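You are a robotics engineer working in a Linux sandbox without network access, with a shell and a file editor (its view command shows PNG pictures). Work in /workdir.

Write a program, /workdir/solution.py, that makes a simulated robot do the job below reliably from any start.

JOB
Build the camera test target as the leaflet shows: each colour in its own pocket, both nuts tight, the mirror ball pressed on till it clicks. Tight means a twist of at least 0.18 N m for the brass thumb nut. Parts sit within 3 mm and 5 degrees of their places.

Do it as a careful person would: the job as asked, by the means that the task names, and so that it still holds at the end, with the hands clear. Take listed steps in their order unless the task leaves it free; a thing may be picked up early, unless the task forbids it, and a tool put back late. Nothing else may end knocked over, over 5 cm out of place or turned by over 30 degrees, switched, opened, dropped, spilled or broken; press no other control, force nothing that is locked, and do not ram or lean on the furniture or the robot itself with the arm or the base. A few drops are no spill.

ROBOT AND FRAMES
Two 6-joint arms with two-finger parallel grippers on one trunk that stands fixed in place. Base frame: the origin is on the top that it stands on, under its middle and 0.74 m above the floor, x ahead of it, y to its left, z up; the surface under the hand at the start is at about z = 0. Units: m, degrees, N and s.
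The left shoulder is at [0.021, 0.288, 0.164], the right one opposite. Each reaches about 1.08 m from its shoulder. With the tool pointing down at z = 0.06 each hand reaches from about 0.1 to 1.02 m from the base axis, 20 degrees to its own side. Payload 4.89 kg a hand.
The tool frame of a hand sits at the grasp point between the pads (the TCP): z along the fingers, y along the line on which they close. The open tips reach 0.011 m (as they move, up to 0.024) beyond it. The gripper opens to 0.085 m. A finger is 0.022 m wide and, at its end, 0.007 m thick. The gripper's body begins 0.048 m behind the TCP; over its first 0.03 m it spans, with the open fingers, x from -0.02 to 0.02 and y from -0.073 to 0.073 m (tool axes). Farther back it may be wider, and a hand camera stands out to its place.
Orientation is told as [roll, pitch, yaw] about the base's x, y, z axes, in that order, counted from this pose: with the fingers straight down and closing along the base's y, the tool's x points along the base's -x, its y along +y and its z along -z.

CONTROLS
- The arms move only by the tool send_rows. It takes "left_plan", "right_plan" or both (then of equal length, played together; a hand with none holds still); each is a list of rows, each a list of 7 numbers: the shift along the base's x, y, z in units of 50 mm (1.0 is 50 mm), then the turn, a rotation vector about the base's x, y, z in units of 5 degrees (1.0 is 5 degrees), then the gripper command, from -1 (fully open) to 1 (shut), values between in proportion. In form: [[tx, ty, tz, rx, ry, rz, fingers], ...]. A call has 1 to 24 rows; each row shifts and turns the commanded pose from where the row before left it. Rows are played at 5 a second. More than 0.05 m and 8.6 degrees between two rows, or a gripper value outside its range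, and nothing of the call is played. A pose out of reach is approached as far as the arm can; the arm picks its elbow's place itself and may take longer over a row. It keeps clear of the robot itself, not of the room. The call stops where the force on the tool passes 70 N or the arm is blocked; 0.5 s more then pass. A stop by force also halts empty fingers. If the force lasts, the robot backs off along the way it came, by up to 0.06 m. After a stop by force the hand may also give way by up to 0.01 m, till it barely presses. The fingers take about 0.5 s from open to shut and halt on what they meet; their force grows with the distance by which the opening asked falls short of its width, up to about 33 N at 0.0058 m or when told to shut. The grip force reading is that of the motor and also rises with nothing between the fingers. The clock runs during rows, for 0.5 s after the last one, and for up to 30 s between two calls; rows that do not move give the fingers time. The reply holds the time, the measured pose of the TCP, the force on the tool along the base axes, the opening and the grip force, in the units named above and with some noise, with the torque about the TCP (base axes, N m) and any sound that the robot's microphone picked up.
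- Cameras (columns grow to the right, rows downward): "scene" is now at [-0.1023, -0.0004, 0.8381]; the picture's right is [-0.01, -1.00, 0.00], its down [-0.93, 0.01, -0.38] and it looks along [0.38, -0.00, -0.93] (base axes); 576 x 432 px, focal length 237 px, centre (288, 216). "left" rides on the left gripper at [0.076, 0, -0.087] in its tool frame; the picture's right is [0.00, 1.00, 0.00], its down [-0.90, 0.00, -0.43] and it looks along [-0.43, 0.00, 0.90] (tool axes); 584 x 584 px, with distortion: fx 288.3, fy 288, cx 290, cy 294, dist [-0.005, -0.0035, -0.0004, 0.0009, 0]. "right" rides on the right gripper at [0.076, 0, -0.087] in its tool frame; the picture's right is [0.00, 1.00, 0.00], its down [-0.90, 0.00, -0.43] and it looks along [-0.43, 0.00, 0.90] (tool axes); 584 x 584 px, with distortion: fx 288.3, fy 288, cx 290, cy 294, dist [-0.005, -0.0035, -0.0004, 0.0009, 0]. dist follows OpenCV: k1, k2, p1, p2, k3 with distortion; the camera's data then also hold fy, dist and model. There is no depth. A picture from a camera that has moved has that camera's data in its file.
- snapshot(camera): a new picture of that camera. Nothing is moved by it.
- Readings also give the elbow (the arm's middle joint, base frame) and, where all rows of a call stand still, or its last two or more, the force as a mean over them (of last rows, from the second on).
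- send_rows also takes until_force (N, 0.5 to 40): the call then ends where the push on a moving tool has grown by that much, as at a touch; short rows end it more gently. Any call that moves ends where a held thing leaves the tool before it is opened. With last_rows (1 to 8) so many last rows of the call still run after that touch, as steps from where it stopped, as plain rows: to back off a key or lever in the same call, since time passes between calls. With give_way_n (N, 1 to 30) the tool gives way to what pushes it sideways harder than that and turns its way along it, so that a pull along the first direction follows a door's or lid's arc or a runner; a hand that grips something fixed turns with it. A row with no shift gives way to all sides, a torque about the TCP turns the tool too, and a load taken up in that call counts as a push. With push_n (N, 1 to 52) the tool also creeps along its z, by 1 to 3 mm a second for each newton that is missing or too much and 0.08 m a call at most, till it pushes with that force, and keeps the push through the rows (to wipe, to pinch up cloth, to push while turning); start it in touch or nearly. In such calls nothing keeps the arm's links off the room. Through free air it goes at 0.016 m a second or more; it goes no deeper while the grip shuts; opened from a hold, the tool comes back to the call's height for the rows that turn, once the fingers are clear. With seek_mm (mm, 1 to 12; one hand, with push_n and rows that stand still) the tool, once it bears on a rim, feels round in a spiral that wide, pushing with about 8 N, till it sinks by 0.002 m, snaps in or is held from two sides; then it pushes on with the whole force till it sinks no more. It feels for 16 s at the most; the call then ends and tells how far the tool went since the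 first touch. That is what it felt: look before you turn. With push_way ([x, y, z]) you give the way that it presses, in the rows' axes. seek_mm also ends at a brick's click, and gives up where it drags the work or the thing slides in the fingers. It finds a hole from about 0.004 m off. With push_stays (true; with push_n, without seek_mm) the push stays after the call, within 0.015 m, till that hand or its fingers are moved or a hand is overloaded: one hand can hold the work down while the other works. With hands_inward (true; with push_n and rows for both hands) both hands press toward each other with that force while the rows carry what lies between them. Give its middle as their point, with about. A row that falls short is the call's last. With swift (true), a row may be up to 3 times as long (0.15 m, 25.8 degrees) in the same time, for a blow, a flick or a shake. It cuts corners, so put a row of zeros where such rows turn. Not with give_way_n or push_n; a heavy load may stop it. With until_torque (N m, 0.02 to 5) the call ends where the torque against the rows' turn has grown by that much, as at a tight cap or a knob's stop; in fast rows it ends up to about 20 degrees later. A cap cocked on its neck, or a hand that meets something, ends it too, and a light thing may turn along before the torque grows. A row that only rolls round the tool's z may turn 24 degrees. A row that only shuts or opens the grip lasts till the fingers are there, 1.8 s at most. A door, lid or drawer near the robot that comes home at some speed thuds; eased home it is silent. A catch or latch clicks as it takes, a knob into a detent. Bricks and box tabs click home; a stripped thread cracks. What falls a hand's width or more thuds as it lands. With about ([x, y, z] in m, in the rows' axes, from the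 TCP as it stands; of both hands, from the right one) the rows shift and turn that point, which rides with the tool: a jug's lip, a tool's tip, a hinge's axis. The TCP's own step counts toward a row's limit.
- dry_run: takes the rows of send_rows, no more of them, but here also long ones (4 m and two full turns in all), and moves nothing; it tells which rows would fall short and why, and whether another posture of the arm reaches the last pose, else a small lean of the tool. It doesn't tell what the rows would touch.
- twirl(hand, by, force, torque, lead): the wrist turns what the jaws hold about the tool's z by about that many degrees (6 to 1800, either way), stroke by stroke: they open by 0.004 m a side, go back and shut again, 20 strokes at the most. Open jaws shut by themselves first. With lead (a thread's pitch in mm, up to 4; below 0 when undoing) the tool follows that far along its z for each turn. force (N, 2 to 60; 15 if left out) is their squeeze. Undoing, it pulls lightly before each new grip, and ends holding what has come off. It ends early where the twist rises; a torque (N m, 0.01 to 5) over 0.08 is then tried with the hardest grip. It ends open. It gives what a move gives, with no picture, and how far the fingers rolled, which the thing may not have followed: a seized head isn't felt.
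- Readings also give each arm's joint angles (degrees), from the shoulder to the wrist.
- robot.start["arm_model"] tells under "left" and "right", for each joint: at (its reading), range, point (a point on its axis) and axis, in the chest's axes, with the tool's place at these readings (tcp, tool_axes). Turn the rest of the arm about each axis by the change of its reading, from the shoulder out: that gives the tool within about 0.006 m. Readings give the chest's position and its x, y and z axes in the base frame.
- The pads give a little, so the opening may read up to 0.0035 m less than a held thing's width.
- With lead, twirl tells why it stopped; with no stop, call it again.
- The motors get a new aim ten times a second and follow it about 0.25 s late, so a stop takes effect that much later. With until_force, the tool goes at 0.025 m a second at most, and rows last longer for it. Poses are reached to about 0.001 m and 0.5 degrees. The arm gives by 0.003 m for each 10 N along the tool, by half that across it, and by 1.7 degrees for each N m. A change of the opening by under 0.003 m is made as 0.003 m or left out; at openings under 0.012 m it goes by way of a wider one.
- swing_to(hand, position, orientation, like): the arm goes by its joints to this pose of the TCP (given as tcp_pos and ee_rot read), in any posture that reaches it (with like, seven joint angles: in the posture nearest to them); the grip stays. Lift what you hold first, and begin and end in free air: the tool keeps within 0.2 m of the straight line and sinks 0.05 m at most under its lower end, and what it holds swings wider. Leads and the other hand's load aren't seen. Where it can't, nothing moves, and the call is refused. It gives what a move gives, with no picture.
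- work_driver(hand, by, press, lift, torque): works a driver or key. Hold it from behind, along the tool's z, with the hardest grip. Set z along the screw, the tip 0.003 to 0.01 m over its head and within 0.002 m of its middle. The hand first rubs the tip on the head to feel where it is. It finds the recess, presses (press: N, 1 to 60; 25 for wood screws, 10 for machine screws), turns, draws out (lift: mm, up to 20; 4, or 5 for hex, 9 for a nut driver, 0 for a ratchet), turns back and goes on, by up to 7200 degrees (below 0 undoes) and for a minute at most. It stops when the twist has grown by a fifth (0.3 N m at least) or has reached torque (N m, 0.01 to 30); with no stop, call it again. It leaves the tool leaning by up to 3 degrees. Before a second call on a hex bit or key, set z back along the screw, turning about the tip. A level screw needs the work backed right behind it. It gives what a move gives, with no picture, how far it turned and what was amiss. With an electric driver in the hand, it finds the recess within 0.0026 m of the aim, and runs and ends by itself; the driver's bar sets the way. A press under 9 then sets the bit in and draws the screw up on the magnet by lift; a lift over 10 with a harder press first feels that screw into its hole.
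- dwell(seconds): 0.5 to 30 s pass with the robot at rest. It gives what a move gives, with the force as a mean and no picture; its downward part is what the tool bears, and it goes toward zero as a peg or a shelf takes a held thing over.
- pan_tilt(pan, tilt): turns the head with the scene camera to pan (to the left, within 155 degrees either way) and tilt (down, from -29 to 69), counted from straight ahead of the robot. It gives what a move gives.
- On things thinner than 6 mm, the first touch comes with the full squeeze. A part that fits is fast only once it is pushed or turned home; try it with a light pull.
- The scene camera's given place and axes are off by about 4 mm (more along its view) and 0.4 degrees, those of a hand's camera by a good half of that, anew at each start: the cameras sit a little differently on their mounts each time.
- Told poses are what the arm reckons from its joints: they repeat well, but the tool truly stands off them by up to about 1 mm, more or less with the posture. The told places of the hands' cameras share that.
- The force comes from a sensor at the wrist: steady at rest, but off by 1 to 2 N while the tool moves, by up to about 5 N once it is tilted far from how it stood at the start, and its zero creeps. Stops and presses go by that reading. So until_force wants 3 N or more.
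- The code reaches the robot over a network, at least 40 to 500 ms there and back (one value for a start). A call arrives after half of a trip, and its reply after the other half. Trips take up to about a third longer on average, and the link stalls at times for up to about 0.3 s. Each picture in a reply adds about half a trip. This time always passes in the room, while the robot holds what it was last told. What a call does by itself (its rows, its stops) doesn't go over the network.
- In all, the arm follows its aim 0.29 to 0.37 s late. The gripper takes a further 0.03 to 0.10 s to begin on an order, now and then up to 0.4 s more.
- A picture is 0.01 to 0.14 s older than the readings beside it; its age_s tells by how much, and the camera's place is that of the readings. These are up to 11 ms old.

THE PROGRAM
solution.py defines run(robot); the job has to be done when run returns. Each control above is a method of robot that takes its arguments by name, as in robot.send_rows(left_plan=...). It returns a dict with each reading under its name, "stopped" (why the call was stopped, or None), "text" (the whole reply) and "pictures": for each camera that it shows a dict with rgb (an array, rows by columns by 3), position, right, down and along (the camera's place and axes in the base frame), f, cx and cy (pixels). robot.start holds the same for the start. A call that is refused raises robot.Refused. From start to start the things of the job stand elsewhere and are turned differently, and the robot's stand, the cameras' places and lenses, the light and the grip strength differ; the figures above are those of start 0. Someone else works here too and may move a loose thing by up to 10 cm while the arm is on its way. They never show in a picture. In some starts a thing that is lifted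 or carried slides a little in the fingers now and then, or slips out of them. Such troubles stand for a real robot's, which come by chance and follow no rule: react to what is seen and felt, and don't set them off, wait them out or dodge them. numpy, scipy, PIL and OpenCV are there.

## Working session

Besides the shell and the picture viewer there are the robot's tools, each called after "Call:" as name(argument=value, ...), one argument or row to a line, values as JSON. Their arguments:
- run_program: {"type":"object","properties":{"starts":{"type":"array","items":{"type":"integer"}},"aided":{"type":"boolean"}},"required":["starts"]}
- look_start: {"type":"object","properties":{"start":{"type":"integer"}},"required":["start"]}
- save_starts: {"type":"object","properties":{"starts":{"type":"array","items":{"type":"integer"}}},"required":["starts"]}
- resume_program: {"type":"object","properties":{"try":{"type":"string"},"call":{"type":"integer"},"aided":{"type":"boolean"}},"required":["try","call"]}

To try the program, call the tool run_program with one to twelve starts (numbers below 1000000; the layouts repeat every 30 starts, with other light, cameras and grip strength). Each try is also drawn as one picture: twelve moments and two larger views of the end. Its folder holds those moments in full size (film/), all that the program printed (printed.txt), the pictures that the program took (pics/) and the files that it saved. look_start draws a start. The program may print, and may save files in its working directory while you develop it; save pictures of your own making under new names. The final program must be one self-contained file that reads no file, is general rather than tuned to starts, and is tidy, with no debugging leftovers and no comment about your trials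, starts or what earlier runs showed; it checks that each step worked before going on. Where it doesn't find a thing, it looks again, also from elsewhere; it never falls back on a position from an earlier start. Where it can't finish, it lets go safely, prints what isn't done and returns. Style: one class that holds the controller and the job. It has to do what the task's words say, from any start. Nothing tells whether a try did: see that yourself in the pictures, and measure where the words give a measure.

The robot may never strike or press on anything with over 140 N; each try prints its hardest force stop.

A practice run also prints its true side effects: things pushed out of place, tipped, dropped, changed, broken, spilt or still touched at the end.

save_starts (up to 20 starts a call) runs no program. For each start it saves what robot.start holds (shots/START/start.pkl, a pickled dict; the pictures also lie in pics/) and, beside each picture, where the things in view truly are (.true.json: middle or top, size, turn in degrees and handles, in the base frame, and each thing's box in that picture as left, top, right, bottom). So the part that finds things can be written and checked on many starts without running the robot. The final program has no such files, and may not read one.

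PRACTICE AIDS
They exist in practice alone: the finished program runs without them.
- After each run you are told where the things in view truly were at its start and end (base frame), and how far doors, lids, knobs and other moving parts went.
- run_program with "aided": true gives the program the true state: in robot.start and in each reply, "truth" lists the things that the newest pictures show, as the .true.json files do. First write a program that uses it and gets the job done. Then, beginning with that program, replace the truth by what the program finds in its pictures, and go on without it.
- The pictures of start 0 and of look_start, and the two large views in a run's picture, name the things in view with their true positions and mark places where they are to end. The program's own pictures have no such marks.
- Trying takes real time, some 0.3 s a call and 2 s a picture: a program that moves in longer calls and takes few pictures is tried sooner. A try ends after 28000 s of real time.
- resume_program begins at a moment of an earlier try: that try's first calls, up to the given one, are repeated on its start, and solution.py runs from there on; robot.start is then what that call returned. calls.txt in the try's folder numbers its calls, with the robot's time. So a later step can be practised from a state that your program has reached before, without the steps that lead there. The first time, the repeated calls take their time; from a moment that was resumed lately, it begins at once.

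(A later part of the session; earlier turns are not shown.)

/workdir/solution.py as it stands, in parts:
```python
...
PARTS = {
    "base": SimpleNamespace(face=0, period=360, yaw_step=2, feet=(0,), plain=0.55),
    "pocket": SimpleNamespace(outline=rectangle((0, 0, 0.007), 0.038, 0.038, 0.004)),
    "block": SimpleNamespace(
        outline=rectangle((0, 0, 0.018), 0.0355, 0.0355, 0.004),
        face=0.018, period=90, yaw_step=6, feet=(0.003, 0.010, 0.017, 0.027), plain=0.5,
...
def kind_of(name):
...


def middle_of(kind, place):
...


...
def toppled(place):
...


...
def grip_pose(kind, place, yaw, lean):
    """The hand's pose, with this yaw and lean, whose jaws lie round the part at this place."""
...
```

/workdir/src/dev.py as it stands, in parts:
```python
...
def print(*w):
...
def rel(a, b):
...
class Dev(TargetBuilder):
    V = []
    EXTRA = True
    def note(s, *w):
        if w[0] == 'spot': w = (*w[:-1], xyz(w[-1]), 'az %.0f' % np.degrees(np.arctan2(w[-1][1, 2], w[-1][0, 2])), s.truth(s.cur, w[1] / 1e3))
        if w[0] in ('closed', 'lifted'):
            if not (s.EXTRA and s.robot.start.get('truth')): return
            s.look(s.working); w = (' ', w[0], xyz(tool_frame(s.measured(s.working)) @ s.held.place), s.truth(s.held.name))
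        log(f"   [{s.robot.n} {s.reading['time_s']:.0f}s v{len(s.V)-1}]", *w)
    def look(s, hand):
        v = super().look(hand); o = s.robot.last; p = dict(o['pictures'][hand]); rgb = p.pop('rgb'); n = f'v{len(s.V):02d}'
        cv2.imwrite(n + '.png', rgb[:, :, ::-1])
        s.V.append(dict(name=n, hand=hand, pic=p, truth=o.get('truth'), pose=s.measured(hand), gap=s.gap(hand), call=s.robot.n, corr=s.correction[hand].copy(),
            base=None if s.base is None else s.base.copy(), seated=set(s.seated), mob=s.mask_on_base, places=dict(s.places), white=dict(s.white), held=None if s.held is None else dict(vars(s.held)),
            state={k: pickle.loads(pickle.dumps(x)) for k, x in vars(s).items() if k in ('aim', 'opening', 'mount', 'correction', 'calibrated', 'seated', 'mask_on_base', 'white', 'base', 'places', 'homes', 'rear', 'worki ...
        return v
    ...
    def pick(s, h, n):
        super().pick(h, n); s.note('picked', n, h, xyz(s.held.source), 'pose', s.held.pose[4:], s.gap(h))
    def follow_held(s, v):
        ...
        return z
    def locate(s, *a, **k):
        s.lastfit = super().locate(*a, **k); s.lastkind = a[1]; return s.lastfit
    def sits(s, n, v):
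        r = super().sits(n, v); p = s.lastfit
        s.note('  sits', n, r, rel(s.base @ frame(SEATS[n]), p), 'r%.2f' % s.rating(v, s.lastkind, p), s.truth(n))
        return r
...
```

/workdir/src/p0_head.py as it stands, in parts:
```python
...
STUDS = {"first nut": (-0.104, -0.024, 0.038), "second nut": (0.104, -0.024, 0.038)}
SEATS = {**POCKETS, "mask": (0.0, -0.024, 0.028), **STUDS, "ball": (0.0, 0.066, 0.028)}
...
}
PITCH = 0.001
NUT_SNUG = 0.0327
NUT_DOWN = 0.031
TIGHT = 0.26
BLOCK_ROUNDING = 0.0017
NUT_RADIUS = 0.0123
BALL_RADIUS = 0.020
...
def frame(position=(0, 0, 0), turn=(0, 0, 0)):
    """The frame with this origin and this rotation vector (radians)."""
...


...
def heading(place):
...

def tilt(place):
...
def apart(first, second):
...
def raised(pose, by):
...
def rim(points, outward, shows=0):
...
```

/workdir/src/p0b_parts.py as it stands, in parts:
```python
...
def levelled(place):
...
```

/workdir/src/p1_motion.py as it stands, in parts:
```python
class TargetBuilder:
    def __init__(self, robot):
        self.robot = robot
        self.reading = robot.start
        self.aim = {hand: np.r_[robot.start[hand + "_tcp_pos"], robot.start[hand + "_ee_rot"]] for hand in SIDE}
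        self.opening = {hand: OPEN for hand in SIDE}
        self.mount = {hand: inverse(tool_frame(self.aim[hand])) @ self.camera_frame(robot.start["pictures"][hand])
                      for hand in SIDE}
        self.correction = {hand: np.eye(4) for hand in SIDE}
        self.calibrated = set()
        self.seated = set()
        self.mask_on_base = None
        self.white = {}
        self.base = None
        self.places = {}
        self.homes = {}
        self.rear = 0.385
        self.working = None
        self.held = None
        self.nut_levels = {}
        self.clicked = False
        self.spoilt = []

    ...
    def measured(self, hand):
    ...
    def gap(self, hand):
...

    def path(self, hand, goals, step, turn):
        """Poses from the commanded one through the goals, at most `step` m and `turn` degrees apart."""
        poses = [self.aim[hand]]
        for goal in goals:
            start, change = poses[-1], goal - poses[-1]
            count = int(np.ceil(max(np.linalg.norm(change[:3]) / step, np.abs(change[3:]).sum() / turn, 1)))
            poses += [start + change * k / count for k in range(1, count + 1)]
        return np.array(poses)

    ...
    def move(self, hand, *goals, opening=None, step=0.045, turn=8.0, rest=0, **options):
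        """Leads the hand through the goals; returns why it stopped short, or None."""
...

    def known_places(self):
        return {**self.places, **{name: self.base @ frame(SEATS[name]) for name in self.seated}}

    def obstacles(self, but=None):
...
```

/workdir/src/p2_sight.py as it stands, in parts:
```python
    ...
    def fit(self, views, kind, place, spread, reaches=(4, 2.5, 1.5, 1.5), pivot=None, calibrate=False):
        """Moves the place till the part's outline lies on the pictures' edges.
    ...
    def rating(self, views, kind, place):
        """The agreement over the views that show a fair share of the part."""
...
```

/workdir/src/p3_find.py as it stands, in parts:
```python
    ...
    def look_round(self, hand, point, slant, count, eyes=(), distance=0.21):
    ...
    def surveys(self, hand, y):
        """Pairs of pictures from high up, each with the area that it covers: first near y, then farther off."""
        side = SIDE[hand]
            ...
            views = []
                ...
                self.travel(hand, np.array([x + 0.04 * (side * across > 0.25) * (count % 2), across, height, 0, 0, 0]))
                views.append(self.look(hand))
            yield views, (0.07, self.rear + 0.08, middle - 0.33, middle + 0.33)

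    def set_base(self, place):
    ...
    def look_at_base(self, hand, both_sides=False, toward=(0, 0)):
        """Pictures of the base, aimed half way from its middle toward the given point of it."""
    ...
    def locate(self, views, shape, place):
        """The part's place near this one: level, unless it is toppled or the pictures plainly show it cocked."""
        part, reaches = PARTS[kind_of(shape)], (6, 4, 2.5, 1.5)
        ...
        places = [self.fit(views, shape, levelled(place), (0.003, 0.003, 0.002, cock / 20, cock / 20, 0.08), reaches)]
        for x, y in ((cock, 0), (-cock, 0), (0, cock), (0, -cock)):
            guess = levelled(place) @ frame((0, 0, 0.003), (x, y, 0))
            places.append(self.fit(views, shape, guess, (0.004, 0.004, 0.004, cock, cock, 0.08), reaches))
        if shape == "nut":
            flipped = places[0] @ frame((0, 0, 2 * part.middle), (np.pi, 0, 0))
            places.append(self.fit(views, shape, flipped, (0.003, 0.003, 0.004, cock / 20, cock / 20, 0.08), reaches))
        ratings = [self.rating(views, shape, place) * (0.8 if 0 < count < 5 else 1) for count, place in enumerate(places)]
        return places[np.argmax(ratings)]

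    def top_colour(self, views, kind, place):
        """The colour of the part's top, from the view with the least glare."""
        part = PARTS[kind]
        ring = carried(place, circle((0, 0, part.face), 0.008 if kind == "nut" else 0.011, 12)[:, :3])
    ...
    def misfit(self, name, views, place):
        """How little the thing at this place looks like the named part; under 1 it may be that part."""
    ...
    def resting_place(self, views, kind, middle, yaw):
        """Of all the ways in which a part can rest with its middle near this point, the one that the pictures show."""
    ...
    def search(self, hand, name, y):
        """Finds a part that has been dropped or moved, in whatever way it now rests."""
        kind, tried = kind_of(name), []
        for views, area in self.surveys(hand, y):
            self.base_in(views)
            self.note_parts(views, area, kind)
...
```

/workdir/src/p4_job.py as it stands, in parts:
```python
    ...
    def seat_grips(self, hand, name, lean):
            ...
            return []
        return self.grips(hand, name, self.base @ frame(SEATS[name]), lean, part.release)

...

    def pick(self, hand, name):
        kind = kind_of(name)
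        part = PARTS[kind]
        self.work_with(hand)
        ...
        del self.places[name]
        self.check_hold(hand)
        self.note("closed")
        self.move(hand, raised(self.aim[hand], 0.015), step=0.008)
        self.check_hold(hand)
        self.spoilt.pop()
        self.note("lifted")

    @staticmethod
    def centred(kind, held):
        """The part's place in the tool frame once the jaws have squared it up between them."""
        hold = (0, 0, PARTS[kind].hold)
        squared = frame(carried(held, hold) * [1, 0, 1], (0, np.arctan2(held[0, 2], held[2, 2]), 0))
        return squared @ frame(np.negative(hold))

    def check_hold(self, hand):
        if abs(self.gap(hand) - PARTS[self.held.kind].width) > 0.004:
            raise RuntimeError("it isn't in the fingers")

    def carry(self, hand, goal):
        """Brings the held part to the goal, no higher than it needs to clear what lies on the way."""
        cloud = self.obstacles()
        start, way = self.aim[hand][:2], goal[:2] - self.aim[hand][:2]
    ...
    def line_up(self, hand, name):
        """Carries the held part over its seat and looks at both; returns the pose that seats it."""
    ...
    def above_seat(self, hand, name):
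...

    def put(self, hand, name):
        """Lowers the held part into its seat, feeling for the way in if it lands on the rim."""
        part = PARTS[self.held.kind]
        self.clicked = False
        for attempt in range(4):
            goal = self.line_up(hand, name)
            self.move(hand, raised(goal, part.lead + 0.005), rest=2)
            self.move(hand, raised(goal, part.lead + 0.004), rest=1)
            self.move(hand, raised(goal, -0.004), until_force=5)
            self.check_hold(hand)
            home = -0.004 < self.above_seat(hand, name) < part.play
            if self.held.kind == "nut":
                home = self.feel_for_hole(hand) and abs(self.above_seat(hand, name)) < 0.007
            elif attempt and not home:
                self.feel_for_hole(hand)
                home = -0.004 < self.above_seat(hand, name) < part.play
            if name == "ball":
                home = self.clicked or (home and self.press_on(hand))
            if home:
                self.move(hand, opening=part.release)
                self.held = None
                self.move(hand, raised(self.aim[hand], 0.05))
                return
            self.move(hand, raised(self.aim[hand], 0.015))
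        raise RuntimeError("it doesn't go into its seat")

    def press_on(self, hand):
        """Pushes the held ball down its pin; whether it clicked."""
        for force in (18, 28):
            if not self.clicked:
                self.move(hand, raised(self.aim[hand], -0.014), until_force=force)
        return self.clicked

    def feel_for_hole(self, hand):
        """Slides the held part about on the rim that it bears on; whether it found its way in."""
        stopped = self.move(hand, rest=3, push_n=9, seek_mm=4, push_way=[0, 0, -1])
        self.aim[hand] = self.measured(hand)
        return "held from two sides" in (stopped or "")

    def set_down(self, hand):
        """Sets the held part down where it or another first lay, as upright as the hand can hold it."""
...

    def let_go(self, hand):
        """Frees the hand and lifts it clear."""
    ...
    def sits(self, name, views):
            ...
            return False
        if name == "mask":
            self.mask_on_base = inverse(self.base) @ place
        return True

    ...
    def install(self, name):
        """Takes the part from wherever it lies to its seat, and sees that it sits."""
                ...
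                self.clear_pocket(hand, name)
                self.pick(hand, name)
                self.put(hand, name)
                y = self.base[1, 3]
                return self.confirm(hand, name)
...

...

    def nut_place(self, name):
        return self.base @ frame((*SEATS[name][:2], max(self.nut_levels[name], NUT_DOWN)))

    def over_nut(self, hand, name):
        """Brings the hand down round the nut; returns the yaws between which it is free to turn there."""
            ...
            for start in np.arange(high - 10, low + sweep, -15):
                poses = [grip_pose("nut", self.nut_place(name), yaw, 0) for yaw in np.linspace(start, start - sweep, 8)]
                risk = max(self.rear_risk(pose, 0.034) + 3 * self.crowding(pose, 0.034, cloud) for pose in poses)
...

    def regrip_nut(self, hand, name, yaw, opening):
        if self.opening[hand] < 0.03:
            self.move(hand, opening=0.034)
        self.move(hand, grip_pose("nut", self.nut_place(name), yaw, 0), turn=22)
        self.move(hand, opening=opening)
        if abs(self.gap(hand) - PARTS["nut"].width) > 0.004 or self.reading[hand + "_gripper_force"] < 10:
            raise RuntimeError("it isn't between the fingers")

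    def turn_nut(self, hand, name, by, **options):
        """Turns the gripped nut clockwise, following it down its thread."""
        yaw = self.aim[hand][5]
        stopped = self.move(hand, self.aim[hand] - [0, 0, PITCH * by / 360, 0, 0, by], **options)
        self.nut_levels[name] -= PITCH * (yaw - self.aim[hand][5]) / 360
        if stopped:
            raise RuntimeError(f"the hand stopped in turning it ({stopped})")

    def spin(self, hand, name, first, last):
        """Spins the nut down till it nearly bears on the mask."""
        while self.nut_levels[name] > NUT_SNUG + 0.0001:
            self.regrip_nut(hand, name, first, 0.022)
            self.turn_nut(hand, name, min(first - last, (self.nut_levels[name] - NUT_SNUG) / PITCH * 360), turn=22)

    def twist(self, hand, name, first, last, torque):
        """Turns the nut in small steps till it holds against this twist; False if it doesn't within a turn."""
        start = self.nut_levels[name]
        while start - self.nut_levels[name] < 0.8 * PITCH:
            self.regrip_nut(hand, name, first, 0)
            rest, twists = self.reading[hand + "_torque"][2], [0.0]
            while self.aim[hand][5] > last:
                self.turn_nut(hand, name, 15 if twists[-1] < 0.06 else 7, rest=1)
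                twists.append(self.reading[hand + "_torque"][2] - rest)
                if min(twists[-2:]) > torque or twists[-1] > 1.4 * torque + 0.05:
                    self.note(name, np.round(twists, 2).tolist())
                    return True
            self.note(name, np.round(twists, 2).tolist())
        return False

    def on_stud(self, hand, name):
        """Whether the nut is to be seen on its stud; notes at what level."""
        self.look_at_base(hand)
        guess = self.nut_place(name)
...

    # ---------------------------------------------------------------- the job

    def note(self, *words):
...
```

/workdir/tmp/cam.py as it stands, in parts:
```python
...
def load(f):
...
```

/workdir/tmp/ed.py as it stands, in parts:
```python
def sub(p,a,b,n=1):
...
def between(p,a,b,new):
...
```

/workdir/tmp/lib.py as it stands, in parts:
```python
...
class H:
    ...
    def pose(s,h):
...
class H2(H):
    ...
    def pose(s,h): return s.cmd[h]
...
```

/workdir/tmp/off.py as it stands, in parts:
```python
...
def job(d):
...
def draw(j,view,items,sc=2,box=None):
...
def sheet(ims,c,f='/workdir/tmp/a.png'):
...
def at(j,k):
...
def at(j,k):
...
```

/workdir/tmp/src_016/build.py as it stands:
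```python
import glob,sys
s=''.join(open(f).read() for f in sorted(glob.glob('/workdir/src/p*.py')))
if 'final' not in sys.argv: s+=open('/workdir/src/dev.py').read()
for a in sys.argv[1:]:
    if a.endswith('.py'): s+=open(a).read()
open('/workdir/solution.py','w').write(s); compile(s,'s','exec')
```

```bash
cd /workdir && cat tmp/off.py && cat tmp/ed.py && cat tmp/ev.sh tmp/show.sh && cat tmp/x_drop.py
```

```text
import pickle,glob,sys,time,re,os
import numpy as np
exec(''.join(open(f).read() for f in sorted(glob.glob('/workdir/src/p*.py'))))
np.set_printoptions(precision=2,suppress=True,linewidth=160)
class Fake:
    def __init__(s,d):
        s.d=d; s.start=pickle.load(open('/workdir/shots/%d/start.pkl'%(int(d.split('start')[-1])%30),'rb'))
    def snapshot(s,camera):
        p=dict(s.v['pic']); p['rgb']=cv2.imread(f"{s.d}/{s.v['name']}.png")[:,:,::-1].copy(); return {'pictures':{camera:p}}
def job(d):
    j=TargetBuilder(Fake(d)); j.V=pickle.load(open(d+'/views.pkl','rb')); j.T={}
    for v in j.V:
        for t in v.get('truth') or []: j.T[t['name']+(str(round(t['centre'][1],2)) if 'nut' in t['name'] else '')]=t
    return j
def see(j,v):
    j.robot.v=v; j.reading={v['hand']+'_finger_gap':v['gap']}; return j.look(v['hand'])
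def tplace(t): return frame(t['centre'][:2]+[t['foot_top_z'][0]],(0,0,np.radians(t['yaw'])))
def diff(p,t,per=360): return np.r_[(p[:3,3]-tplace(t)[:3,3])*1e3,wrap(heading(p)-t['yaw'],per),tilt(p)]
def draw(j,view,items,sc=2,box=None):
    im=(np.clip(view.image/255,0,1)**.7*255).astype(np.uint8); im[view.free==0]=im[view.free==0]*[1,1,.5]+[0,0,80]
    im=cv2.resize(im,None,fx=sc,fy=sc,interpolation=cv2.INTER_CUBIC); P=[]
    for kind,place in items:
        px=j.visible_edges(view,j.camera(view),kind,place)[1]; P.append(px)
        for p in px: cv2.circle(im,(int(round((p[0]+.5)*sc-.5)),int(round((p[1]+.5)*sc-.5))),1,(255,0,255),-1)
    if box:
        c=(np.vstack(P).mean(0)*sc).astype(int) if len(np.vstack(P)) else np.array([292*sc]*2); c=np.clip(c,box,584*sc-box); im=im[c[1]-box:c[1]+box,c[0]-box:c[0]+box]
    return im[::-1,::-1,::-1].copy()
def sheet(ims,c,f='/workdir/tmp/a.png'):
    ims=list(ims)
    while len(ims)%c: ims.append(0*ims[0])
    cv2.imwrite(f,np.vstack([np.hstack(ims[i:i+c]) for i in range(0,len(ims),c)]))
def at(j,k):
    v=j.V[k]; j.correction[v['hand']]=v['corr']; j.calibrated={'left','right'}; j.base=v['base']; j.seated=set(v['seated']); j.mask_on_base=v['mob']; j.places=dict(v['places']); j.white=v['white']
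    j.held=SimpleNamespace(**v['held']) if v['held'] else None
    return see(j,v)
def rel(a, b):
    d = inverse(a) @ b; return np.r_[d[:3, 3] * 1e3, np.degrees(cv2.Rodrigues(d[:3, :3])[0].ravel())]
def at(j,k):
    v=j.V[k]; vars(j).update(pickle.loads(pickle.dumps(v['state']))); return see(j,v)
def sub(p,a,b,n=1):
    p='/workdir/src/'+p; s=open(p).read(); assert s.count(a)>=1,(p,a); open(p,'w').write(s.replace(a,b) if n==0 else s.replace(a,b,n))
def between(p,a,b,new):
    p='/workdir/src/'+p; s=open(p).read(); i=s.index(a); k=s.index(b,i); open(p,'w').write(s[:i]+new+s[k:])
for d in "$@"; do echo == $d; grep "^>>\|DROP\|spot\|Error\|False" $d/log.txt | sed 's/  */ /g; s/stopped in row [0-9]* ([a-z]* hand): //; s/; the comm.*//; s/the hand stopped on its way//; s/ [0-9]*s v/ v/' | grep -v "(dropped)" | cut -c1-140 | head -${N:-24}; done
d=${2:-$(ls -d /workdir/runs/* | tail -1)}; echo $d; grep -v "cal \|rests\|  base\|lifted" $d/log.txt | sed 's/  */ /g; s/stopped in row [0-9]* ([a-z]* hand): //; s/; the comm.*//' | cut -c1-150 | head -${1:-60}

class Dropper(Dev):
    EXTRA = False
    def carry(s, hand, goal):
        n = s.held.name
        if s.todo.get(n, 0) > 0 and apart(frame(goal[:3]), frame(s.aim[hand][:3])) > .08:
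            s.todo[n] -= 1
            real = s.move
            def move(h, *goals, **k):
                s.move = real; del s.move
                poses = s.path(h, list(goals), .045, 8)[:60]
                cut = max(2, int(len(poses) * s.rng.uniform(.15, .9)))
                rows = s.rows(h, poses[:cut + 1]) 
                for r in rows[-2:]: r[6] = 1 - 2 * (PARTS[s.held.kind].width + .012) / OPEN
                for i in range(0, len(rows), 24)[::1]: s.reading = s.robot.send_rows(**{h + '_plan': rows[i:i + 24]})
                s.aim[h] = s.measured(h); s.move(h, raised(s.aim[h], .05), opening=.07); s.move(h, opening=0); s.look(h)
                s.note('DROP', n, s.aim[h][:3] * 1e3, s.truth(n))
                return 'dropped'
            s.move = move
        return super().carry(hand, goal)
    def screw_nuts(s):
        for n in STUDS: s.install(n)
def run(robot):
    j = Dropper(Tap(robot)); j.rng = np.random.default_rng(int(abs(robot.start['left_tcp_pos'][0]) * 1e4))
    j.todo = {'red block': 1, 'grey block': 1, 'white block': 1, 'mask': 1, 'second nut': 1, 'ball': 1}
    try: j.build()
    except Exception: log(traceback.format_exc()); print('CRASH')
    pickle.dump(Dev.V, open('views.pkl', 'wb'))
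```

```bash
cd /workdir && cat > tmp/t1.py <<'E'
exec(open('/workdir/tmp/off.py').read())
def xyz(p): return np.r_[p[:3, 3] * 1e3, heading(p), tilt(p)]
j=job('runs/027_start12')
ims=[]
for ks in ((82,83),(67,68)):
    vs=[at(j,k) for k in ks]; j.gap=lambda h:.04
    at(j,ks[0]); del j.gap
    p=j.places['second nut']; print(xyz(p), [t for t in j.V[ks[1]]['truth'] if 'nut' in t['name']])
    q=j.locate(vs[:1],'nut',p); print(xyz(q), j.rating(vs[:1],'nut',q))
    r=j.locate(vs,'nut',q); print(xyz(r), [j.rating([v],'nut',r) for v in vs], j.misfit('second nut',vs,r))
    l=j.fit(vs,'nut',levelled(p),(0.003, 0.003, 0.002, .02,.02, 0.08),(6,4,2.5,1.5)); print('level',xyz(l), [j.rating([v],'nut',l) for v in vs])
    for v in vs: ims+= [draw(j,v,[('nut',l)],4,130),draw(j,v,[('nut',r)],4,130)]
sheet(ims,4)
E
python3 tmp/t1.py
```

```text
[189.53 390.27   3.56   0.03   0.23] [{'name': 'brass thumb nut', 'centre': [0.19, 0.39, 0.012], 'size': [0.026, 0.026, 0.016], 'yaw': -86.0, 'tilt': 0, 'foot_top_z': [0.004, 0.02]}, {'name': 'brass thumb nut', 'centre': [0.155, 0.046, 0.041], 'size': [0.026, 0.026, 0.016], 'yaw': -149.0, 'tilt': 0, 'foot_top_z': [0.033, 0.049]}]
[188.64 390.63   2.54   0.01   0.38] 0.4640427465136124
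[188.45 389.     2.34  -0.43   7.49] [0.5012402166547304, 0.587667412347646] 0.24847973754480646
level [188.83 390.66   2.62   0.23   0.26] [0.46880682212089253, 0.34978126507703855]
[188.92 386.82   3.71  -0.     0.16] [{'name': 'brass thumb nut', 'centre': [0.19, 0.387, 0.012], 'size': [0.026, 0.026, 0.016], 'yaw': -89.0, 'tilt': 0, 'foot_top_z': [0.004, 0.02]}, {'name': 'brass thumb nut', 'centre': [0.155, 0.046, 0.041], 'size': [0.026, 0.026, 0.016], 'yaw': -149.0, 'tilt': 0, 'foot_top_z': [0.033, 0.049]}]
[188.92 386.82   3.71  -0.     0.  ] 0.0
[188.86 388.07   2.25   0.     0.53] [0.0, 0.7680674411007009] 0.12650866849052675
level [188.89 388.06   2.31   0.     0.55] [0.0, 0.7745332099423357]
```

View /workdir/tmp/a.png

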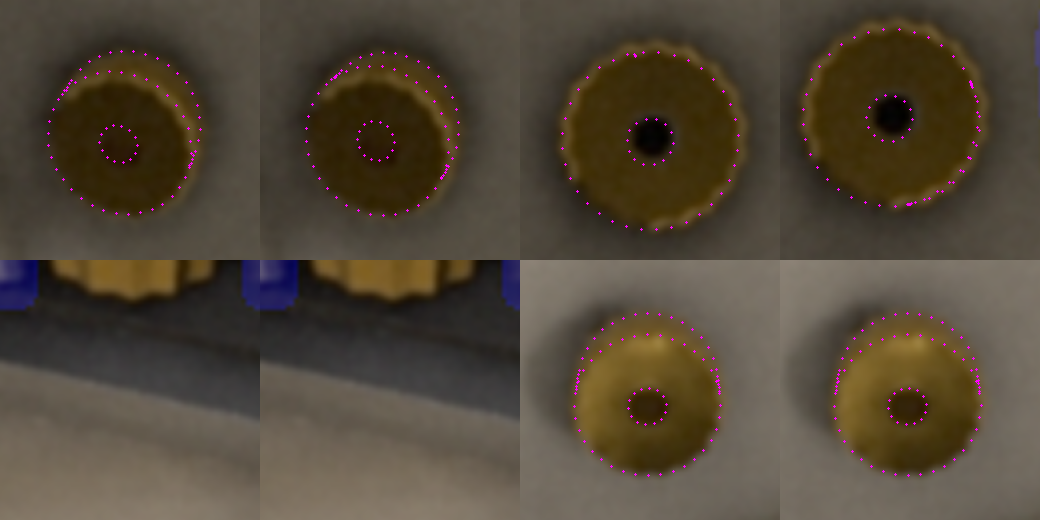

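```bash
cd /workdir && cp -r src /tmp/src_bak_029 && cat > tmp/e1.py <<'E'
import sys; sys.path.insert(0,'/workdir/tmp')
from ed import *
sub('p0_head.py','''PITCH = 0.001
NUT_SNUG = 0.0327
NUT_DOWN = 0.031
TIGHT = 0.26
''','''PITCH = 0.001
FREE_TURNS = 5.3  # till a nut nearly bears on the mask
MOST_TURNS = 7
TWISTS = (0, 0.09, 0.26, 0.5)  # N m, given to both nuts by turns
TIGHT = 0.33
''')
sub('p1_motion.py','''        self.nut_levels = {}
''','''        self.turns = {name: 0 for name in STUDS}
        self.unloaded = 0
''')
sub('p1_motion.py','''    def known_places(self):
        return {**self.places, **{name: self.base @ frame(SEATS[name]) for name in self.seated}}
''','''    def seat(self, name):
        """The part's place on the base; that of a nut sinks as it is turned."""
        x, y, z = SEATS[name]
        return self.base @ frame((x, y, z - PITCH * min(self.turns.get(name, 0), MOST_TURNS)))

    def known_places(self):
        return {**self.places, **{name: self.seat(name) for name in self.seated}}
''')
sub('p4_job.py','self.base @ frame(SEATS[name])','self.seat(name)',0)
sub('p3_find.py','''        for x, y in ((cock, 0), (-cock, 0), (0, cock), (0, -cock)):
            guess = levelled(place) @ frame((0, 0, 0.003), (x, y, 0))
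            places.append(self.fit(views, shape, guess, (0.004, 0.004, 0.004, cock, cock, 0.08), reaches))
        if shape == "nut":
            flipped = places[0] @ frame((0, 0, 2 * part.middle), (np.pi, 0, 0))
            places.append(self.fit(views, shape, flipped, (0.003, 0.003, 0.004, cock / 20, cock / 20, 0.08), reaches))
        ratings = [self.rating(views, shape, place) * (0.8 if 0 < count < 5 else 1) for count, place in enumerate(places)]
        return places[np.argmax(ratings)]
''','''        if shape == "nut":
            flipped = places[0] @ frame((0, 0, 2 * part.middle), (np.pi, 0, 0))
            places.append(self.fit(views, shape, flipped, (0.003, 0.003, 0.004, cock / 20, cock / 20, 0.08), reaches))
            return max(places, key=lambda other: self.rating(views, shape, other))
        for x, y in ((cock, 0), (-cock, 0), (0, cock), (0, -cock)):
            guess = levelled(place) @ frame((0, 0, 0.003), (x, y, 0))
            places.append(self.fit(views, shape, guess, (0.004, 0.004, 0.004, cock, cock, 0.08), reaches))
        return max(places, key=lambda other: self.rating(views, shape, other) * (1 if other is places[0] else 0.8))
''')
sub('p3_find.py','''"""The part's place near this one: level, unless it is toppled or the pictures plainly show it cocked."""''','''"""The part's place near this one: level, unless the pictures plainly show it cocked or upside down."""''')
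sub('p3_find.py','''        kind, tried = kind_of(name), []
''','''        kind, tried = kind_of(name), []
        self.look_at_base(hand)
''')
sub('p4_job.py','''    def pick(self, hand, name):
''','''    def pick(self, hand, name):
        """Takes the part up; False, with the jaws still round it, if it is fast where it is."""
''')
sub('p4_job.py','''        views.append(self.look(hand))
        place = self.locate(views, kind, place)
        if (self.rating(views[-1:], kind, place) < 0.8 * part.plain or''','''        self.unloaded = self.load(hand)
        views.append(self.look(hand))
        place = self.locate(views, kind, place)
        if (self.rating(views[-1:], kind, place) < 0.6 * part.plain or''')
between('p4_job.py','''        self.check_hold(hand)
        self.note("closed")''','''    @staticmethod
    def centred''','''        self.check_hold(hand)
        self.note("closed")
        if self.is_fast(hand):
            return False
        self.move(hand, raised(self.aim[hand], 0.011), step=0.008)
        self.check_hold(hand)
        self.spoilt.pop()
        self.note("lifted")
        return True

    def is_fast(self, hand):
        """Tries the gripped part with a light pull, and eases off again if it doesn't come up."""
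        start = self.aim[hand]
        self.move(hand, raised(start, 0.004), rest=1)
        self.note("  pull %.1f" % (self.load(hand) - self.unloaded))
        if self.load(hand) - self.unloaded < 6:
            return False
        self.move(hand, start)
        return True

''')
sub('p1_motion.py','''    def path(self, hand''','''    def load(self, hand):
        return -self.reading[hand + "_contact_force"][2]

    def path(self, hand''')
between('p4_job.py','''    def put(self, hand, name):''','''    def set_down(self, hand):''','''    def put(self, hand, name):
        """Lowers the held part into its seat, feeling for the way in if it lands on the rim."""
        part = PARTS[self.held.kind]
        self.clicked = False
        for attempt in range(4):
            goal = self.line_up(hand, name)
            self.move(hand, raised(goal, part.lead + 0.005), rest=2)
            self.move(hand, raised(goal, part.lead + 0.004), rest=1)
            self.unloaded = self.load(hand)
            self.move(hand, raised(goal, -0.004), until_force=5)
            if self.is_home(hand, name):
                return
            if attempt or name in STUDS:
                self.move(hand, rest=3, push_n=9, seek_mm=4, push_way=[0, 0, -1])
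                self.aim[hand] = self.measured(hand)
                if self.is_home(hand, name):
                    return
            self.move(hand, raised(self.aim[hand], 0.015))
        raise RuntimeError("it doesn't go into its seat")

    def is_home(self, hand, name):
        """Whether the held part has sunk in; a nut must have caught its thread, and the ball is pressed till it clicks."""
        self.check_hold(hand)
        sunk = -0.004 < self.above_seat(hand, name) < PARTS[self.held.kind].play
        if name in STUDS:
            return self.is_fast(hand)
        if name != "ball":
            return sunk
        for force in (18, 28):
            if sunk and not self.clicked:
                self.move(hand, raised(self.aim[hand], -0.014), until_force=force)
        return self.clicked

    def release(self, hand):
        self.move(hand, opening=PARTS[self.held.kind].release)
        self.held = None
        self.move(hand, raised(self.aim[hand], 0.05))

''')
sub('p4_job.py','''                self.pick(hand, name)
                self.put(hand, name)
''','''                if self.pick(hand, name):
                    self.put(hand, name)
                elif name in STUDS:
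                    self.note_level(name, self.held.source)
                self.release(hand)
''')
sub('p4_job.py','''                if name == "mask":
                    self.mask_on_base = None
''','''                if name in STUDS:
                    self.turns[name] = 0
                if name == "mask":
                    self.mask_on_base = None
''')
between('p4_job.py','''    def nut_place(self, name):''','''    def over_nut(self''','''    def note_level(self, name, place):
        self.turns[name] = np.clip((SEATS[name][2] - place[2, 3]) / PITCH, 0, MOST_TURNS)

''')
between('p4_job.py','''    def regrip_nut(self''','''    # ---------------------------------------------------------------- the job''','''    def regrip_nut(self, hand, name, yaw, opening):
        """Takes the nut anew at this yaw; returns what the wrist reads as no twist."""
        if self.opening[hand] < 0.03:
            self.move(hand, opening=0.034)
        self.move(hand, grip_pose("nut", self.seat(name), yaw, 0), turn=22)
        no_twist = self.reading[hand + "_torque"][2]
        self.move(hand, opening=opening)
        if abs(self.gap(hand) - PARTS["nut"].width) > 0.004 or self.reading[hand + "_gripper_force"] < 10:
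            raise RuntimeError("it isn't between the fingers")
        return no_twist

    def turn_nut(self, hand, name, by, **options):
        """Turns the gripped nut clockwise, following it down its thread; returns why the hand stopped short, or None."""
        yaw = self.aim[hand][5]
        stopped = self.move(hand, self.aim[hand] - [0, 0, PITCH * by / 360, 0, 0, by], **options)
        self.turns[name] += (yaw - self.aim[hand][5]) / 360
        return stopped

    def spin(self, hand, name, first, last):
        """Spins the nut down till it nearly bears on the mask."""
        for _ in range(30):
            if self.turns[name] < FREE_TURNS - 0.1:
                self.regrip_nut(hand, name, first, 0.022)
                self.turn_nut(hand, name, min(first - last, 360 * (FREE_TURNS - self.turns[name])), turn=22)

    def twist(self, hand, name, first, last, torque):
        """Turns the nut in small steps, for two strokes at most; whether it came to hold this twist or to slip the pads."""
        for _ in range(2):
            no_twist, twists, stopped = self.regrip_nut(hand, name, first, 0), [0.0], None
            while self.aim[hand][5] > last + 3 and not stopped:
                stopped = self.turn_nut(hand, name, 15 if max(twists[-3:]) < 0.06 else 7, rest=1)
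                twists.append(self.reading[hand + "_torque"][2] - no_twist)
                if min(twists[-2:]) > torque or twists[-1] > torque + 0.1:
                    self.note(name, np.round(twists, 2).tolist())
                    return True
            self.note(name, np.round(twists, 2).tolist())
            if sorted(twists)[-2:][0] > TIGHT:
                return True
        return False

    def on_stud(self, hand, name):
        """Whether the nut is to be seen on its stud; notes at what level."""
        self.look_at_base(hand)
        middle = middle_of("nut", self.seat(name))
        views = self.look_round(hand, middle, 30, 3)
        place = self.resting_place(views, "nut", middle, 0)
        found = self.misfit(name, views, place) < 1 and apart(place, self.seat(name)) < 0.004 and not toppled(place)
        self.note_level(name, place if found else frame(SEATS[name]))
        return found

    def work_nut(self, name, torque):
        """Sets the nut on, spins it down and twists it, as far as it needs; whether it then holds this torque."""
        if name not in self.seated:
            self.install(name)
        hand = "left"
        try:
            span = self.over_nut(hand, name)
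            self.spin(hand, name, *span)
            holds = torque == 0 or self.twist(hand, name, *span, torque)
            self.move(hand, opening=0.036)
            self.move(hand, raised(self.aim[hand], 0.04))
        except RuntimeError as trouble:
            print(f"{name}: {trouble}")
            self.let_go(hand)
            if not self.on_stud(hand, name):
                self.seated.discard(name)
            return False
        return holds

    def screw_nuts(self):
        """Brings both nuts down and tightens them by turns, so that the mask stays level."""
        for torque in TWISTS:
            waiting = list(STUDS)
            for _ in range(10):
                waiting = [name for name in waiting if not self.work_nut(name, torque)]
            if waiting:
                raise RuntimeError(f"the {waiting[0]} isn't tight")

''')
sub('p4_job.py','self.nut_place(name)','self.seat(name)',0)
sub('dev.py',"'nut_levels'","'turns', 'unloaded'")
sub('dev.py',"super().pick(h, n); s.note('picked', n, h, xyz(s.held.source), 'pose', s.held.pose[4:], s.gap(h))","r = super().pick(h, n); s.note('picked', r, n, h, xyz(s.held.source), 'pose', s.held.pose[4:], s.gap(h)); return r")
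sub('dev.py',"rel(s.base @ frame(SEATS[n]), p)","rel(s.seat(n), p)")
sub('dev.py',"    def locate(s, *a","""    def work_nut(s, n, t):
        r = super().work_nut(n, t); s.note('worked', n, t, r, 'turns %.2f' % s.turns[n], 'grip', s.gf); return r
    def regrip_nut(s, h, *a):
        r = super().regrip_nut(h, *a); s.gf = s.reading[h + '_gripper_force']; return r
    gf = 0
    def locate(s, *a""")
sub('dev.py',"EXTRA = True","EXTRA = False")
E
python3 tmp/e1.py && python3 src/build.py && grep -n "nut_place\|nut_levels\|NUT_\(SNUG\|DOWN\)\|feel_for\|press_on" solution.py; sed -n '/def clear_pocket/,/screwing/p' src/p4_job.py
```

```text
    def clear_pocket(self, hand, name):
        """Takes another block that lies in this one's pocket back to the tray."""
        for other in POCKETS:
            if other != name and other in self.places and apart(self.places[other], self.seat(name)) < 0.03:
                self.pick(hand, other)
                self.let_go(hand)

    def install(self, name):
        """Takes the part from wherever it lies to its seat, and sees that it sits."""
        hands = ["right", "left"] if name in POCKETS else ["left", "right"]
        y = 0.25 * SIDE[hands[0]]
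        for _ in range(10):
            hand = hands[0]
            try:
                if name not in self.places:
                    self.search(hand, name, y)
                y = self.places[name][1, 3]
                self.clear_pocket(hand, name)
                if self.pick(hand, name):
                    self.put(hand, name)
                elif name in STUDS:
                    self.note_level(name, self.held.source)
                self.release(hand)
                y = self.base[1, 3]
                return self.confirm(hand, name)
            except RuntimeError as trouble:
                print(f"{name}: {trouble}")
                if self.held is not None and self.gap(hand) < 0.006:
                    y = self.aim[hand][1]
                self.let_go(hand)
                self.seated.discard(name)
                self.places.pop(name, None)
                if name in STUDS:
                    self.turns[name] = 0
                if name == "mask":
                    self.mask_on_base = None
                if "reach" in str(trouble):
                    hands.reverse()
        raise RuntimeError(f"the {name} isn't in its place")

    # ---------------------------------------------------------------- screwing
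```

Call:
run_program(
  starts=[12,17,18,19,20,21],
  aided=true,
)

```text
start 12: the program ran to its end; ended at 620 s after 591 calls; force stops 0; side effects: none; picture: runs/030_start12/film.png
truly, at the start (base frame, m): target base middle [0.261, 0.029, 0.02], turned -22.0 degrees; red block middle [0.239, -0.234, 0.013], turned 4.0 degrees; green block middle [0.309, -0.327, 0.013], turned -92.0 degrees; blue block middle [0.234, -0.172, 0.013], turned -92.0 degrees; white block middle [0.3, -0.232, 0.013], turned -72.0 degrees; grey block middle [0.229, -0.324, 0.013], turned -92.0 degrees; yellow block middle [0.313, -0.175, 0.013], turned -92.0 degrees; window mask middle [0.293, 0.314, 0.025], turned -89.0 degrees; brass thumb nut middle [0.19, 0.387, 0.012], turned -89.0 degrees; brass thumb nut middle [0.191, 0.317, 0.012], turned -89.0 degrees; mirror ball middle [0.188, 0.242, 0.035], turned -89.0 degrees; target leaflet middle [0.543, 0.021, 0.133], turned -85.0 degrees; yellow t-shirt middle [0.518, -0.371, 0.036], its own corners (two of the hem, then the upper outer ends) [[0.439, -0.375, 0.005], [0.511, -0.367, 0.005], [0.567, -0.469, 0.005], [0.463, -0.294, 0.005]], the middle of its top edge [0.602, -0.394, 0.009], 20% lying open; blue washing tub middle [0.515, -0.38, 0.043], turned -90.0 degrees; folded blue t-shirt middle [0.535, 0.485, 0.031], turned -89.0 degrees; folded red t-shirt middle [0.545, 0.489, 0.01], turned -91.0 degrees
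truly, at the end (base frame, m): target base middle [0.261, 0.029, 0.02], turned -22.0 degrees; red block middle [0.211, 0.054, 0.019], turned -112.0 degrees; green block middle [0.262, 0.032, 0.019], turned -112.0 degrees; blue block middle [0.314, 0.011, 0.019], turned -112.0 degrees; white block middle [0.19, 0.001, 0.019], turned -112.0 degrees; grey block middle [0.242, -0.02, 0.019], turned -112.0 degrees; yellow block middle [0.294, -0.04, 0.019], turned 158.0 degrees; window mask middle [0.252, 0.006, 0.038], turned -22.0 degrees; brass thumb nut middle [0.199, 0.392, 0.012], turned -70.0 degrees; brass thumb nut middle [0.191, 0.317, 0.012], turned -89.0 degrees; mirror ball middle [0.188, 0.242, 0.035], turned -89.0 degrees; mask tray middle [0.255, 0.313, 0.008], turned -89.0 degrees; folded blue t-shirt middle [0.535, 0.485, 0.031], turned -89.0 degrees; folded red t-shirt middle [0.545, 0.489, 0.01], turned -91.0 degrees; yellow t-shirt middle [0.518, -0.371, 0.036], its own corners (two of the hem, then the upper outer ends) [[0.439, -0.375, 0.005], [0.511, -0.367, 0.005], [0.567, -0.469, 0.005], [0.463, -0.294, 0.005]], the middle of its top edge [0.602, -0.394, 0.009], 20% lying open; blue washing tub middle [0.515, -0.38, 0.043], turned -90.0 degrees
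Stopped: the first nut isn't in its place. Not done: both nuts tight, the mirror ball pres

start 17: the program ran to its end; ended at 2416 s after 2298 calls; force stops 0; side effects: none; picture: runs/030_start17/film.png
truly, at the start (base frame, m): target base middle [0.289, -0.026, 0.02], turned 3.0 degrees; red block middle [0.278, -0.309, 0.013], turned -94.0 degrees; green block middle [0.352, -0.39, 0.013], turned -94.0 degrees; blue block middle [0.283, -0.233, 0.013], turned -94.0 degrees; white block middle [0.352, -0.299, 0.013], turned 79.0 degrees; grey block middle [0.273, -0.385, 0.013], turned -94.0 degrees; yellow block middle [0.362, -0.239, 0.013], turned -94.0 degrees; window mask middle [0.351, 0.267, 0.025], turned -93.0 degrees; brass thumb nut middle [0.253, 0.346, 0.012], turned -93.0 degrees; brass thumb nut middle [0.249, 0.276, 0.012], turned -93.0 degrees; mirror ball middle [0.242, 0.202, 0.035], turned -93.0 degrees; target leaflet middle [0.601, -0.007, 0.133], turned -90.0 degrees; yellow t-shirt middle [0.568, -0.421, 0.036], its own corners (two of the hem, then the upper outer ends) [[0.489, -0.425, 0.005], [0.561, -0.417, 0.005], [0.617, -0.519, 0.005], [0.513, -0.344, 0.005]], the middle of its top edge [0.652, -0.444, 0.009], 20% lying open; blue washing tub middle [0.565, -0.43, 0.043], turned -90.0 degrees; block tray middle [0.318, -0.312, 0.006], turned -94.0 degrees; mask tray middle [0.313, 0.268, 0.008], turned -93.0 degrees
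truly, at the end (base frame, m): target base middle [0.288, -0.026, 0.02], turned 2.0 degrees; red block middle [0.233, -0.024, 0.019], turned -88.0 degrees; green block middle [0.288, -0.021, 0.019], turned -88.0 degrees; blue block middle [0.344, -0.019, 0.019], turned -87.0 degrees; white block middle [0.235, -0.08, 0.019], turned 92.0 degrees; grey block middle [0.291, -0.078, 0.019], turned -88.0 degrees; yellow block middle [0.346, -0.075, 0.019], turned -88.0 degrees; window mask middle [0.288, -0.051, 0.038], turned 2.0 degrees; brass thumb nut middle [0.393, -0.046, 0.04], turned -154.0 degrees; brass thumb nut middle [0.185, -0.054, 0.04], turned 129.0 degrees; mirror ball middle [0.383, -0.292, 0.021], turned -159.0 degrees; yellow t-shirt middle [0.568, -0.421, 0.036], its own corners (two of the hem, then the upper outer ends) [[0.489, -0.425, 0.005], [0.561, -0.417, 0.005], [0.617, -0.519, 0.005], [0.513, -0.344, 0.005]], the middle of its top edge [0.652, -0.444, 0.009], 20% lying open; blue washing tub middle [0.565, -0.43, 0.043], turned -90.0 degrees; folded blue t-shirt middle [0.585, 0.435, 0.031], turned -89.0 degrees; block tray middle [0.317, -0.312, 0.006], turned -94.0 degrees
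Stopped: the ball isn't in its place. Not done: the mirror ball pressed on.

start 18: the program ran to its end; ended at 1849 s after 1564 calls; force stops 0; side effects: none; picture: runs/030_start18/film.png
truly, at the start (base frame, m): target base middle [0.262, 0.023, 0.02], turned 94.0 degrees; red block middle [0.256, -0.281, 0.013], turned 3.0 degrees; green block middle [0.355, -0.332, 0.013], turned -82.0 degrees; blue block middle [0.255, -0.192, 0.013], turned -82.0 degrees; white block middle [0.345, -0.257, 0.013], turned -82.0 degrees; grey block middle [0.276, -0.343, 0.013], turned -82.0 degrees; yellow block middle [0.335, -0.182, 0.013], turned -82.0 degrees; window mask middle [0.31, 0.316, 0.025], turned -93.0 degrees; brass thumb nut middle [0.212, 0.396, 0.012], turned -93.0 degrees; brass thumb nut middle [0.208, 0.326, 0.012], turned -93.0 degrees; mirror ball middle [0.2, 0.251, 0.035], turned -93.0 degrees; target leaflet middle [0.553, 0.021, 0.133], turned -91.0 degrees; yellow t-shirt middle [0.568, -0.371, 0.036], its own corners (two of the hem, then the upper outer ends) [[0.489, -0.375, 0.005], [0.561, -0.367, 0.005], [0.617, -0.469, 0.005], [0.513, -0.294, 0.005]], the middle of its top edge [0.652, -0.394, 0.009], 20% lying open; blue washing tub middle [0.565, -0.38, 0.043], turned -90.0 degrees; block tray middle [0.305, -0.262, 0.006], turned -82.0 degrees; folded blue t-shirt middle [0.585, 0.485, 0.031], turned -89.0 degrees
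truly, at the end (base frame, m): target base middle [0.257, 0.022, 0.02], turned 92.0 degrees; red block middle [0.255, -0.034, 0.019], turned 2.0 degrees; white block middle [0.311, -0.032, 0.019], turned -88.0 degrees; grey block middle [0.309, 0.024, 0.019], turned -89.0 degrees; window mask middle [0.28, 0.023, 0.038], turned -88.0 degrees; brass thumb nut middle [0.251, -0.037, 0.04], turned 104.0 degrees; brass thumb nut middle [0.284, -0.081, 0.041], turned 140.0 degrees; block tray middle [0.305, -0.263, 0.006], turned -82.0 degrees; target leaflet middle [0.553, 0.021, 0.133], turned -91.0 degrees; yellow t-shirt middle [0.568, -0.371, 0.036], its own corners (two of the hem, then the upper outer ends) [[0.489, -0.375, 0.005], [0.561, -0.367, 0.005], [0.617, -0.469, 0.005], [0.513, -0.294, 0.005]], the middle of its top edge [0.652, -0.394, 0.009], 20% lying open
Stopped: the second nut isn't in its place. Not done: both nuts tight, the mirror ball pre

start 19: the program ran to its end; ended at 2236 s after 2159 calls; force stops 0; side effects: none; picture: runs/030_start19/film.png
truly, at the start (base frame, m): target base middle [0.246, 0.026, 0.02], turned -86.0 degrees; red block middle [0.222, -0.262, 0.013], turned -89.0 degrees; green block middle [0.303, -0.336, 0.013], turned -89.0 degrees; blue block middle [0.221, -0.186, 0.013], turned -89.0 degrees; white block middle [0.293, -0.282, 0.013], turned -23.0 degrees; grey block middle [0.223, -0.338, 0.013], turned -89.0 degrees; yellow block middle [0.301, -0.184, 0.013], turned -89.0 degrees; window mask middle [0.298, 0.315, 0.025], turned -90.0 degrees; brass thumb nut middle [0.196, 0.39, 0.012], turned -90.0 degrees; brass thumb nut middle [0.196, 0.32, 0.012], turned -90.0 degrees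; mirror ball middle [0.192, 0.245, 0.035], turned -90.0 degrees; yellow t-shirt middle [0.518, -0.37, 0.036], its own corners (two of the hem, then the upper outer ends) [[0.439, -0.375, 0.005], [0.511, -0.367, 0.005], [0.567, -0.469, 0.005], [0.463, -0.294, 0.005]], the middle of its top edge [0.602, -0.393, 0.009], 20% lying open; target leaflet middle [0.543, 0.012, 0.133], turned -85.0 degrees; blue washing tub middle [0.515, -0.38, 0.043], turned -90.0 degrees; folded blue t-shirt middle [0.535, 0.486, 0.031], turned -89.0 degrees; folded red t-shirt middle [0.545, 0.49, 0.01], turned -91.0 degrees
truly, at the end (base frame, m): target base middle [0.236, 0.026, 0.02], turned -90.0 degrees; red block middle [0.24, 0.081, 0.019], turned -90.0 degrees; green block middle [0.241, 0.026, 0.019], turned -179.0 degrees; blue block middle [0.241, -0.03, 0.019], turned -90.0 degrees; white block middle [0.185, 0.081, 0.019], turned 0.0 degrees; grey block middle [0.185, 0.026, 0.019], turned -90.0 degrees; yellow block middle [0.185, -0.03, 0.019], turned -90.0 degrees; window mask middle [0.213, 0.025, 0.038], turned -90.0 degrees; brass thumb nut middle [0.212, 0.13, 0.041], turned -169.0 degrees; brass thumb nut middle [0.218, -0.185, 0.012], turned -38.0 degrees; mirror ball middle [0.192, 0.245, 0.035], turned -90.0 degrees; folded blue t-shirt middle [0.535, 0.486, 0.031], turned -89.0 degrees; folded red t-shirt middle [0.545, 0.49, 0.01], turned -91.0 degrees; yellow t-shirt middle [0.518, -0.37, 0.036], its own corners (two of the hem, then the upper outer ends) [[0.439, -0.375, 0.005], [0.511, -0.367, 0.005], [0.567, -0.469, 0.005], [0.463, -0.294, 0.005]], the middle of its top edge [0.602, -0.393, 0.009], 20% lying open; blue washing tub middle [0.515, -0.38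, 0.043], turned -90.0 degrees; mask tray middle [0.26, 0.315, 0.008], turned -90.0 degrees
Stopped: the second nut isn't in its place. Not done: both nuts tight, the mirror ball pre

start 20: the program ran to its end; ended at 3012 s after 2902 calls; force stops 0; side effects: none; picture: runs/030_start20/film.png
truly, at the start (base frame, m): target base middle [0.236, 0.038, 0.02], turned -87.0 degrees; red block middle [0.203, -0.263, 0.013], turned -77.0 degrees; green block middle [0.298, -0.319, 0.013], turned -77.0 degrees; blue block middle [0.186, -0.189, 0.013], turned -77.0 degrees; white block middle [0.258, -0.241, 0.013], turned 84.0 degrees; grey block middle [0.22, -0.337, 0.013], turned -77.0 degrees; yellow block middle [0.265, -0.171, 0.013], turned -77.0 degrees; window mask middle [0.29, 0.316, 0.025], turned -89.0 degrees; brass thumb nut middle [0.188, 0.32, 0.012], turned -89.0 degrees; mirror ball middle [0.185, 0.245, 0.035], turned -89.0 degrees; target leaflet middle [0.512, 0.068, 0.133], turned -95.0 degrees; yellow t-shirt middle [0.518, -0.371, 0.036], its own corners (two of the hem, then the upper outer ends) [[0.439, -0.375, 0.005], [0.511, -0.367, 0.005], [0.567, -0.469, 0.005], [0.463, -0.294, 0.005]], the middle of its top edge [0.602, -0.394, 0.009], 20% lying open; folded blue t-shirt middle [0.535, 0.485, 0.031], turned -89.0 degrees; blue washing tub middle [0.515, -0.38, 0.043], turned -90.0 degrees; folded red t-shirt middle [0.545, 0.489, 0.01], turned -91.0 degrees; mask tray middle [0.252, 0.316, 0.008], turned -89.0 degrees
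truly, at the end (base frame, m): target base middle [0.235, 0.039, 0.02], turned -86.0 degrees; red block middle [0.235, 0.095, 0.019], turned -86.0 degrees; green block middle [0.238, 0.04, 0.019], turned -86.0 degrees; blue block middle [0.243, -0.016, 0.019], turned -176.0 degrees; white block middle [0.179, 0.091, 0.019], turned 94.0 degrees; grey block middle [0.183, 0.036, 0.019], turned -86.0 degrees; yellow block middle [0.187, -0.02, 0.019], turned -85.0 degrees; window mask middle [0.211, 0.037, 0.038], turned -86.0 degrees; brass thumb nut middle [0.263, -0.171, 0.012], turned -37.0 degrees; mirror ball middle [0.185, 0.245, 0.035], turned -89.0 degrees; folded blue t-shirt middle [0.535, 0.485, 0.031], turned -89.0 degrees; folded red t-shirt middle [0.545, 0.489, 0.01], turned -91.0 degrees; yellow t-shirt middle [0.525, -0.371, 0.036], its own corners (two of the hem, then the upper outer ends) [[0.446, -0.376, 0.005], [0.518, -0.367, 0.005], [0.575, -0.469, 0.005], [0.47, -0.294, 0.005]], the middle of its top edge [0.609, -0.393, 0.009], 20% lying open; blue washing tub middle [0.522, -0.38, 0.043], turned -90.0 degrees; mask tray middle [0.252, 0.316, 0.008], turned -89.0 degrees
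Stopped: the first nut isn't in its place. Not done: both nuts tight, the mirror ball pres

start 21: the program ran to its end; ended at 1641 s after 1238 calls; force stops 0; side effects: none; picture: runs/030_start21/film.png
truly, at the start (base frame, m): target base middle [0.251, -0.014, 0.02], turned -84.0 degrees; red block middle [0.26, -0.284, 0.013], turned -69.0 degrees; green block middle [0.311, -0.376, 0.013], turned -96.0 degrees; blue block middle [0.248, -0.217, 0.013], turned -96.0 degrees; white block middle [0.319, -0.301, 0.013], turned -96.0 degrees; grey block middle [0.232, -0.368, 0.013], turned -96.0 degrees; yellow block middle [0.327, -0.225, 0.013], turned -96.0 degrees; window mask middle [0.314, 0.268, 0.025], turned -89.0 degrees; brass thumb nut middle [0.21, 0.341, 0.012], turned -89.0 degrees; brass thumb nut middle [0.212, 0.271, 0.012], turned -89.0 degrees; mirror ball middle [0.209, 0.196, 0.035], turned -89.0 degrees; yellow t-shirt middle [0.568, -0.421, 0.036], its own corners (two of the hem, then the upper outer ends) [[0.489, -0.425, 0.005], [0.561, -0.417, 0.005], [0.617, -0.519, 0.005], [0.513, -0.344, 0.005]], the middle of its top edge [0.652, -0.444, 0.009], 20% lying open; blue washing tub middle [0.565, -0.43, 0.043], turned -90.0 degrees; target leaflet middle [0.565, 0.023, 0.133], turned -89.0 degrees; folded blue t-shirt middle [0.585, 0.435, 0.031], turned -89.0 degrees; folded red t-shirt middle [0.595, 0.439, 0.01], turned -91.0 degrees
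truly, at the end (base frame, m): target base middle [0.243, 0.0, 0.02], turned -84.0 degrees; red block middle [0.241, 0.055, 0.019], turned -84.0 degrees; green block middle [0.247, 0.0, 0.019], turned -84.0 degrees; blue block middle [0.253, -0.056, 0.019], turned -84.0 degrees; white block middle [0.186, 0.049, 0.019], turned -84.0 degrees; grey block middle [0.191, -0.007, 0.019], turned -84.0 degrees; yellow block middle [0.198, -0.062, 0.019], turned -84.0 degrees; window mask middle [0.22, -0.003, 0.038], turned -84.0 degrees; brass thumb nut middle [0.21, 0.27, 0.012], turned -67.0 degrees; mirror ball middle [0.209, 0.196, 0.035], turned -89.0 degrees; yellow t-shirt middle [0.568, -0.421, 0.036], its own corners (two of the hem, then the upper outer ends) [[0.489, -0.425, 0.005], [0.561, -0.417, 0.005], [0.617, -0.519, 0.005], [0.513, -0.344, 0.005]], the middle of its top edge [0.652, -0.444, 0.009], 20% lying open; blue washing tub middle [0.565, -0.43, 0.043], turned -90.0 degrees; folded blue t-shirt middle [0.585, 0.435, 0.031], turned -89.0 degrees
Stopped: the first nut isn't in its place. Not done: both nuts tight, the mirror ball pres
```

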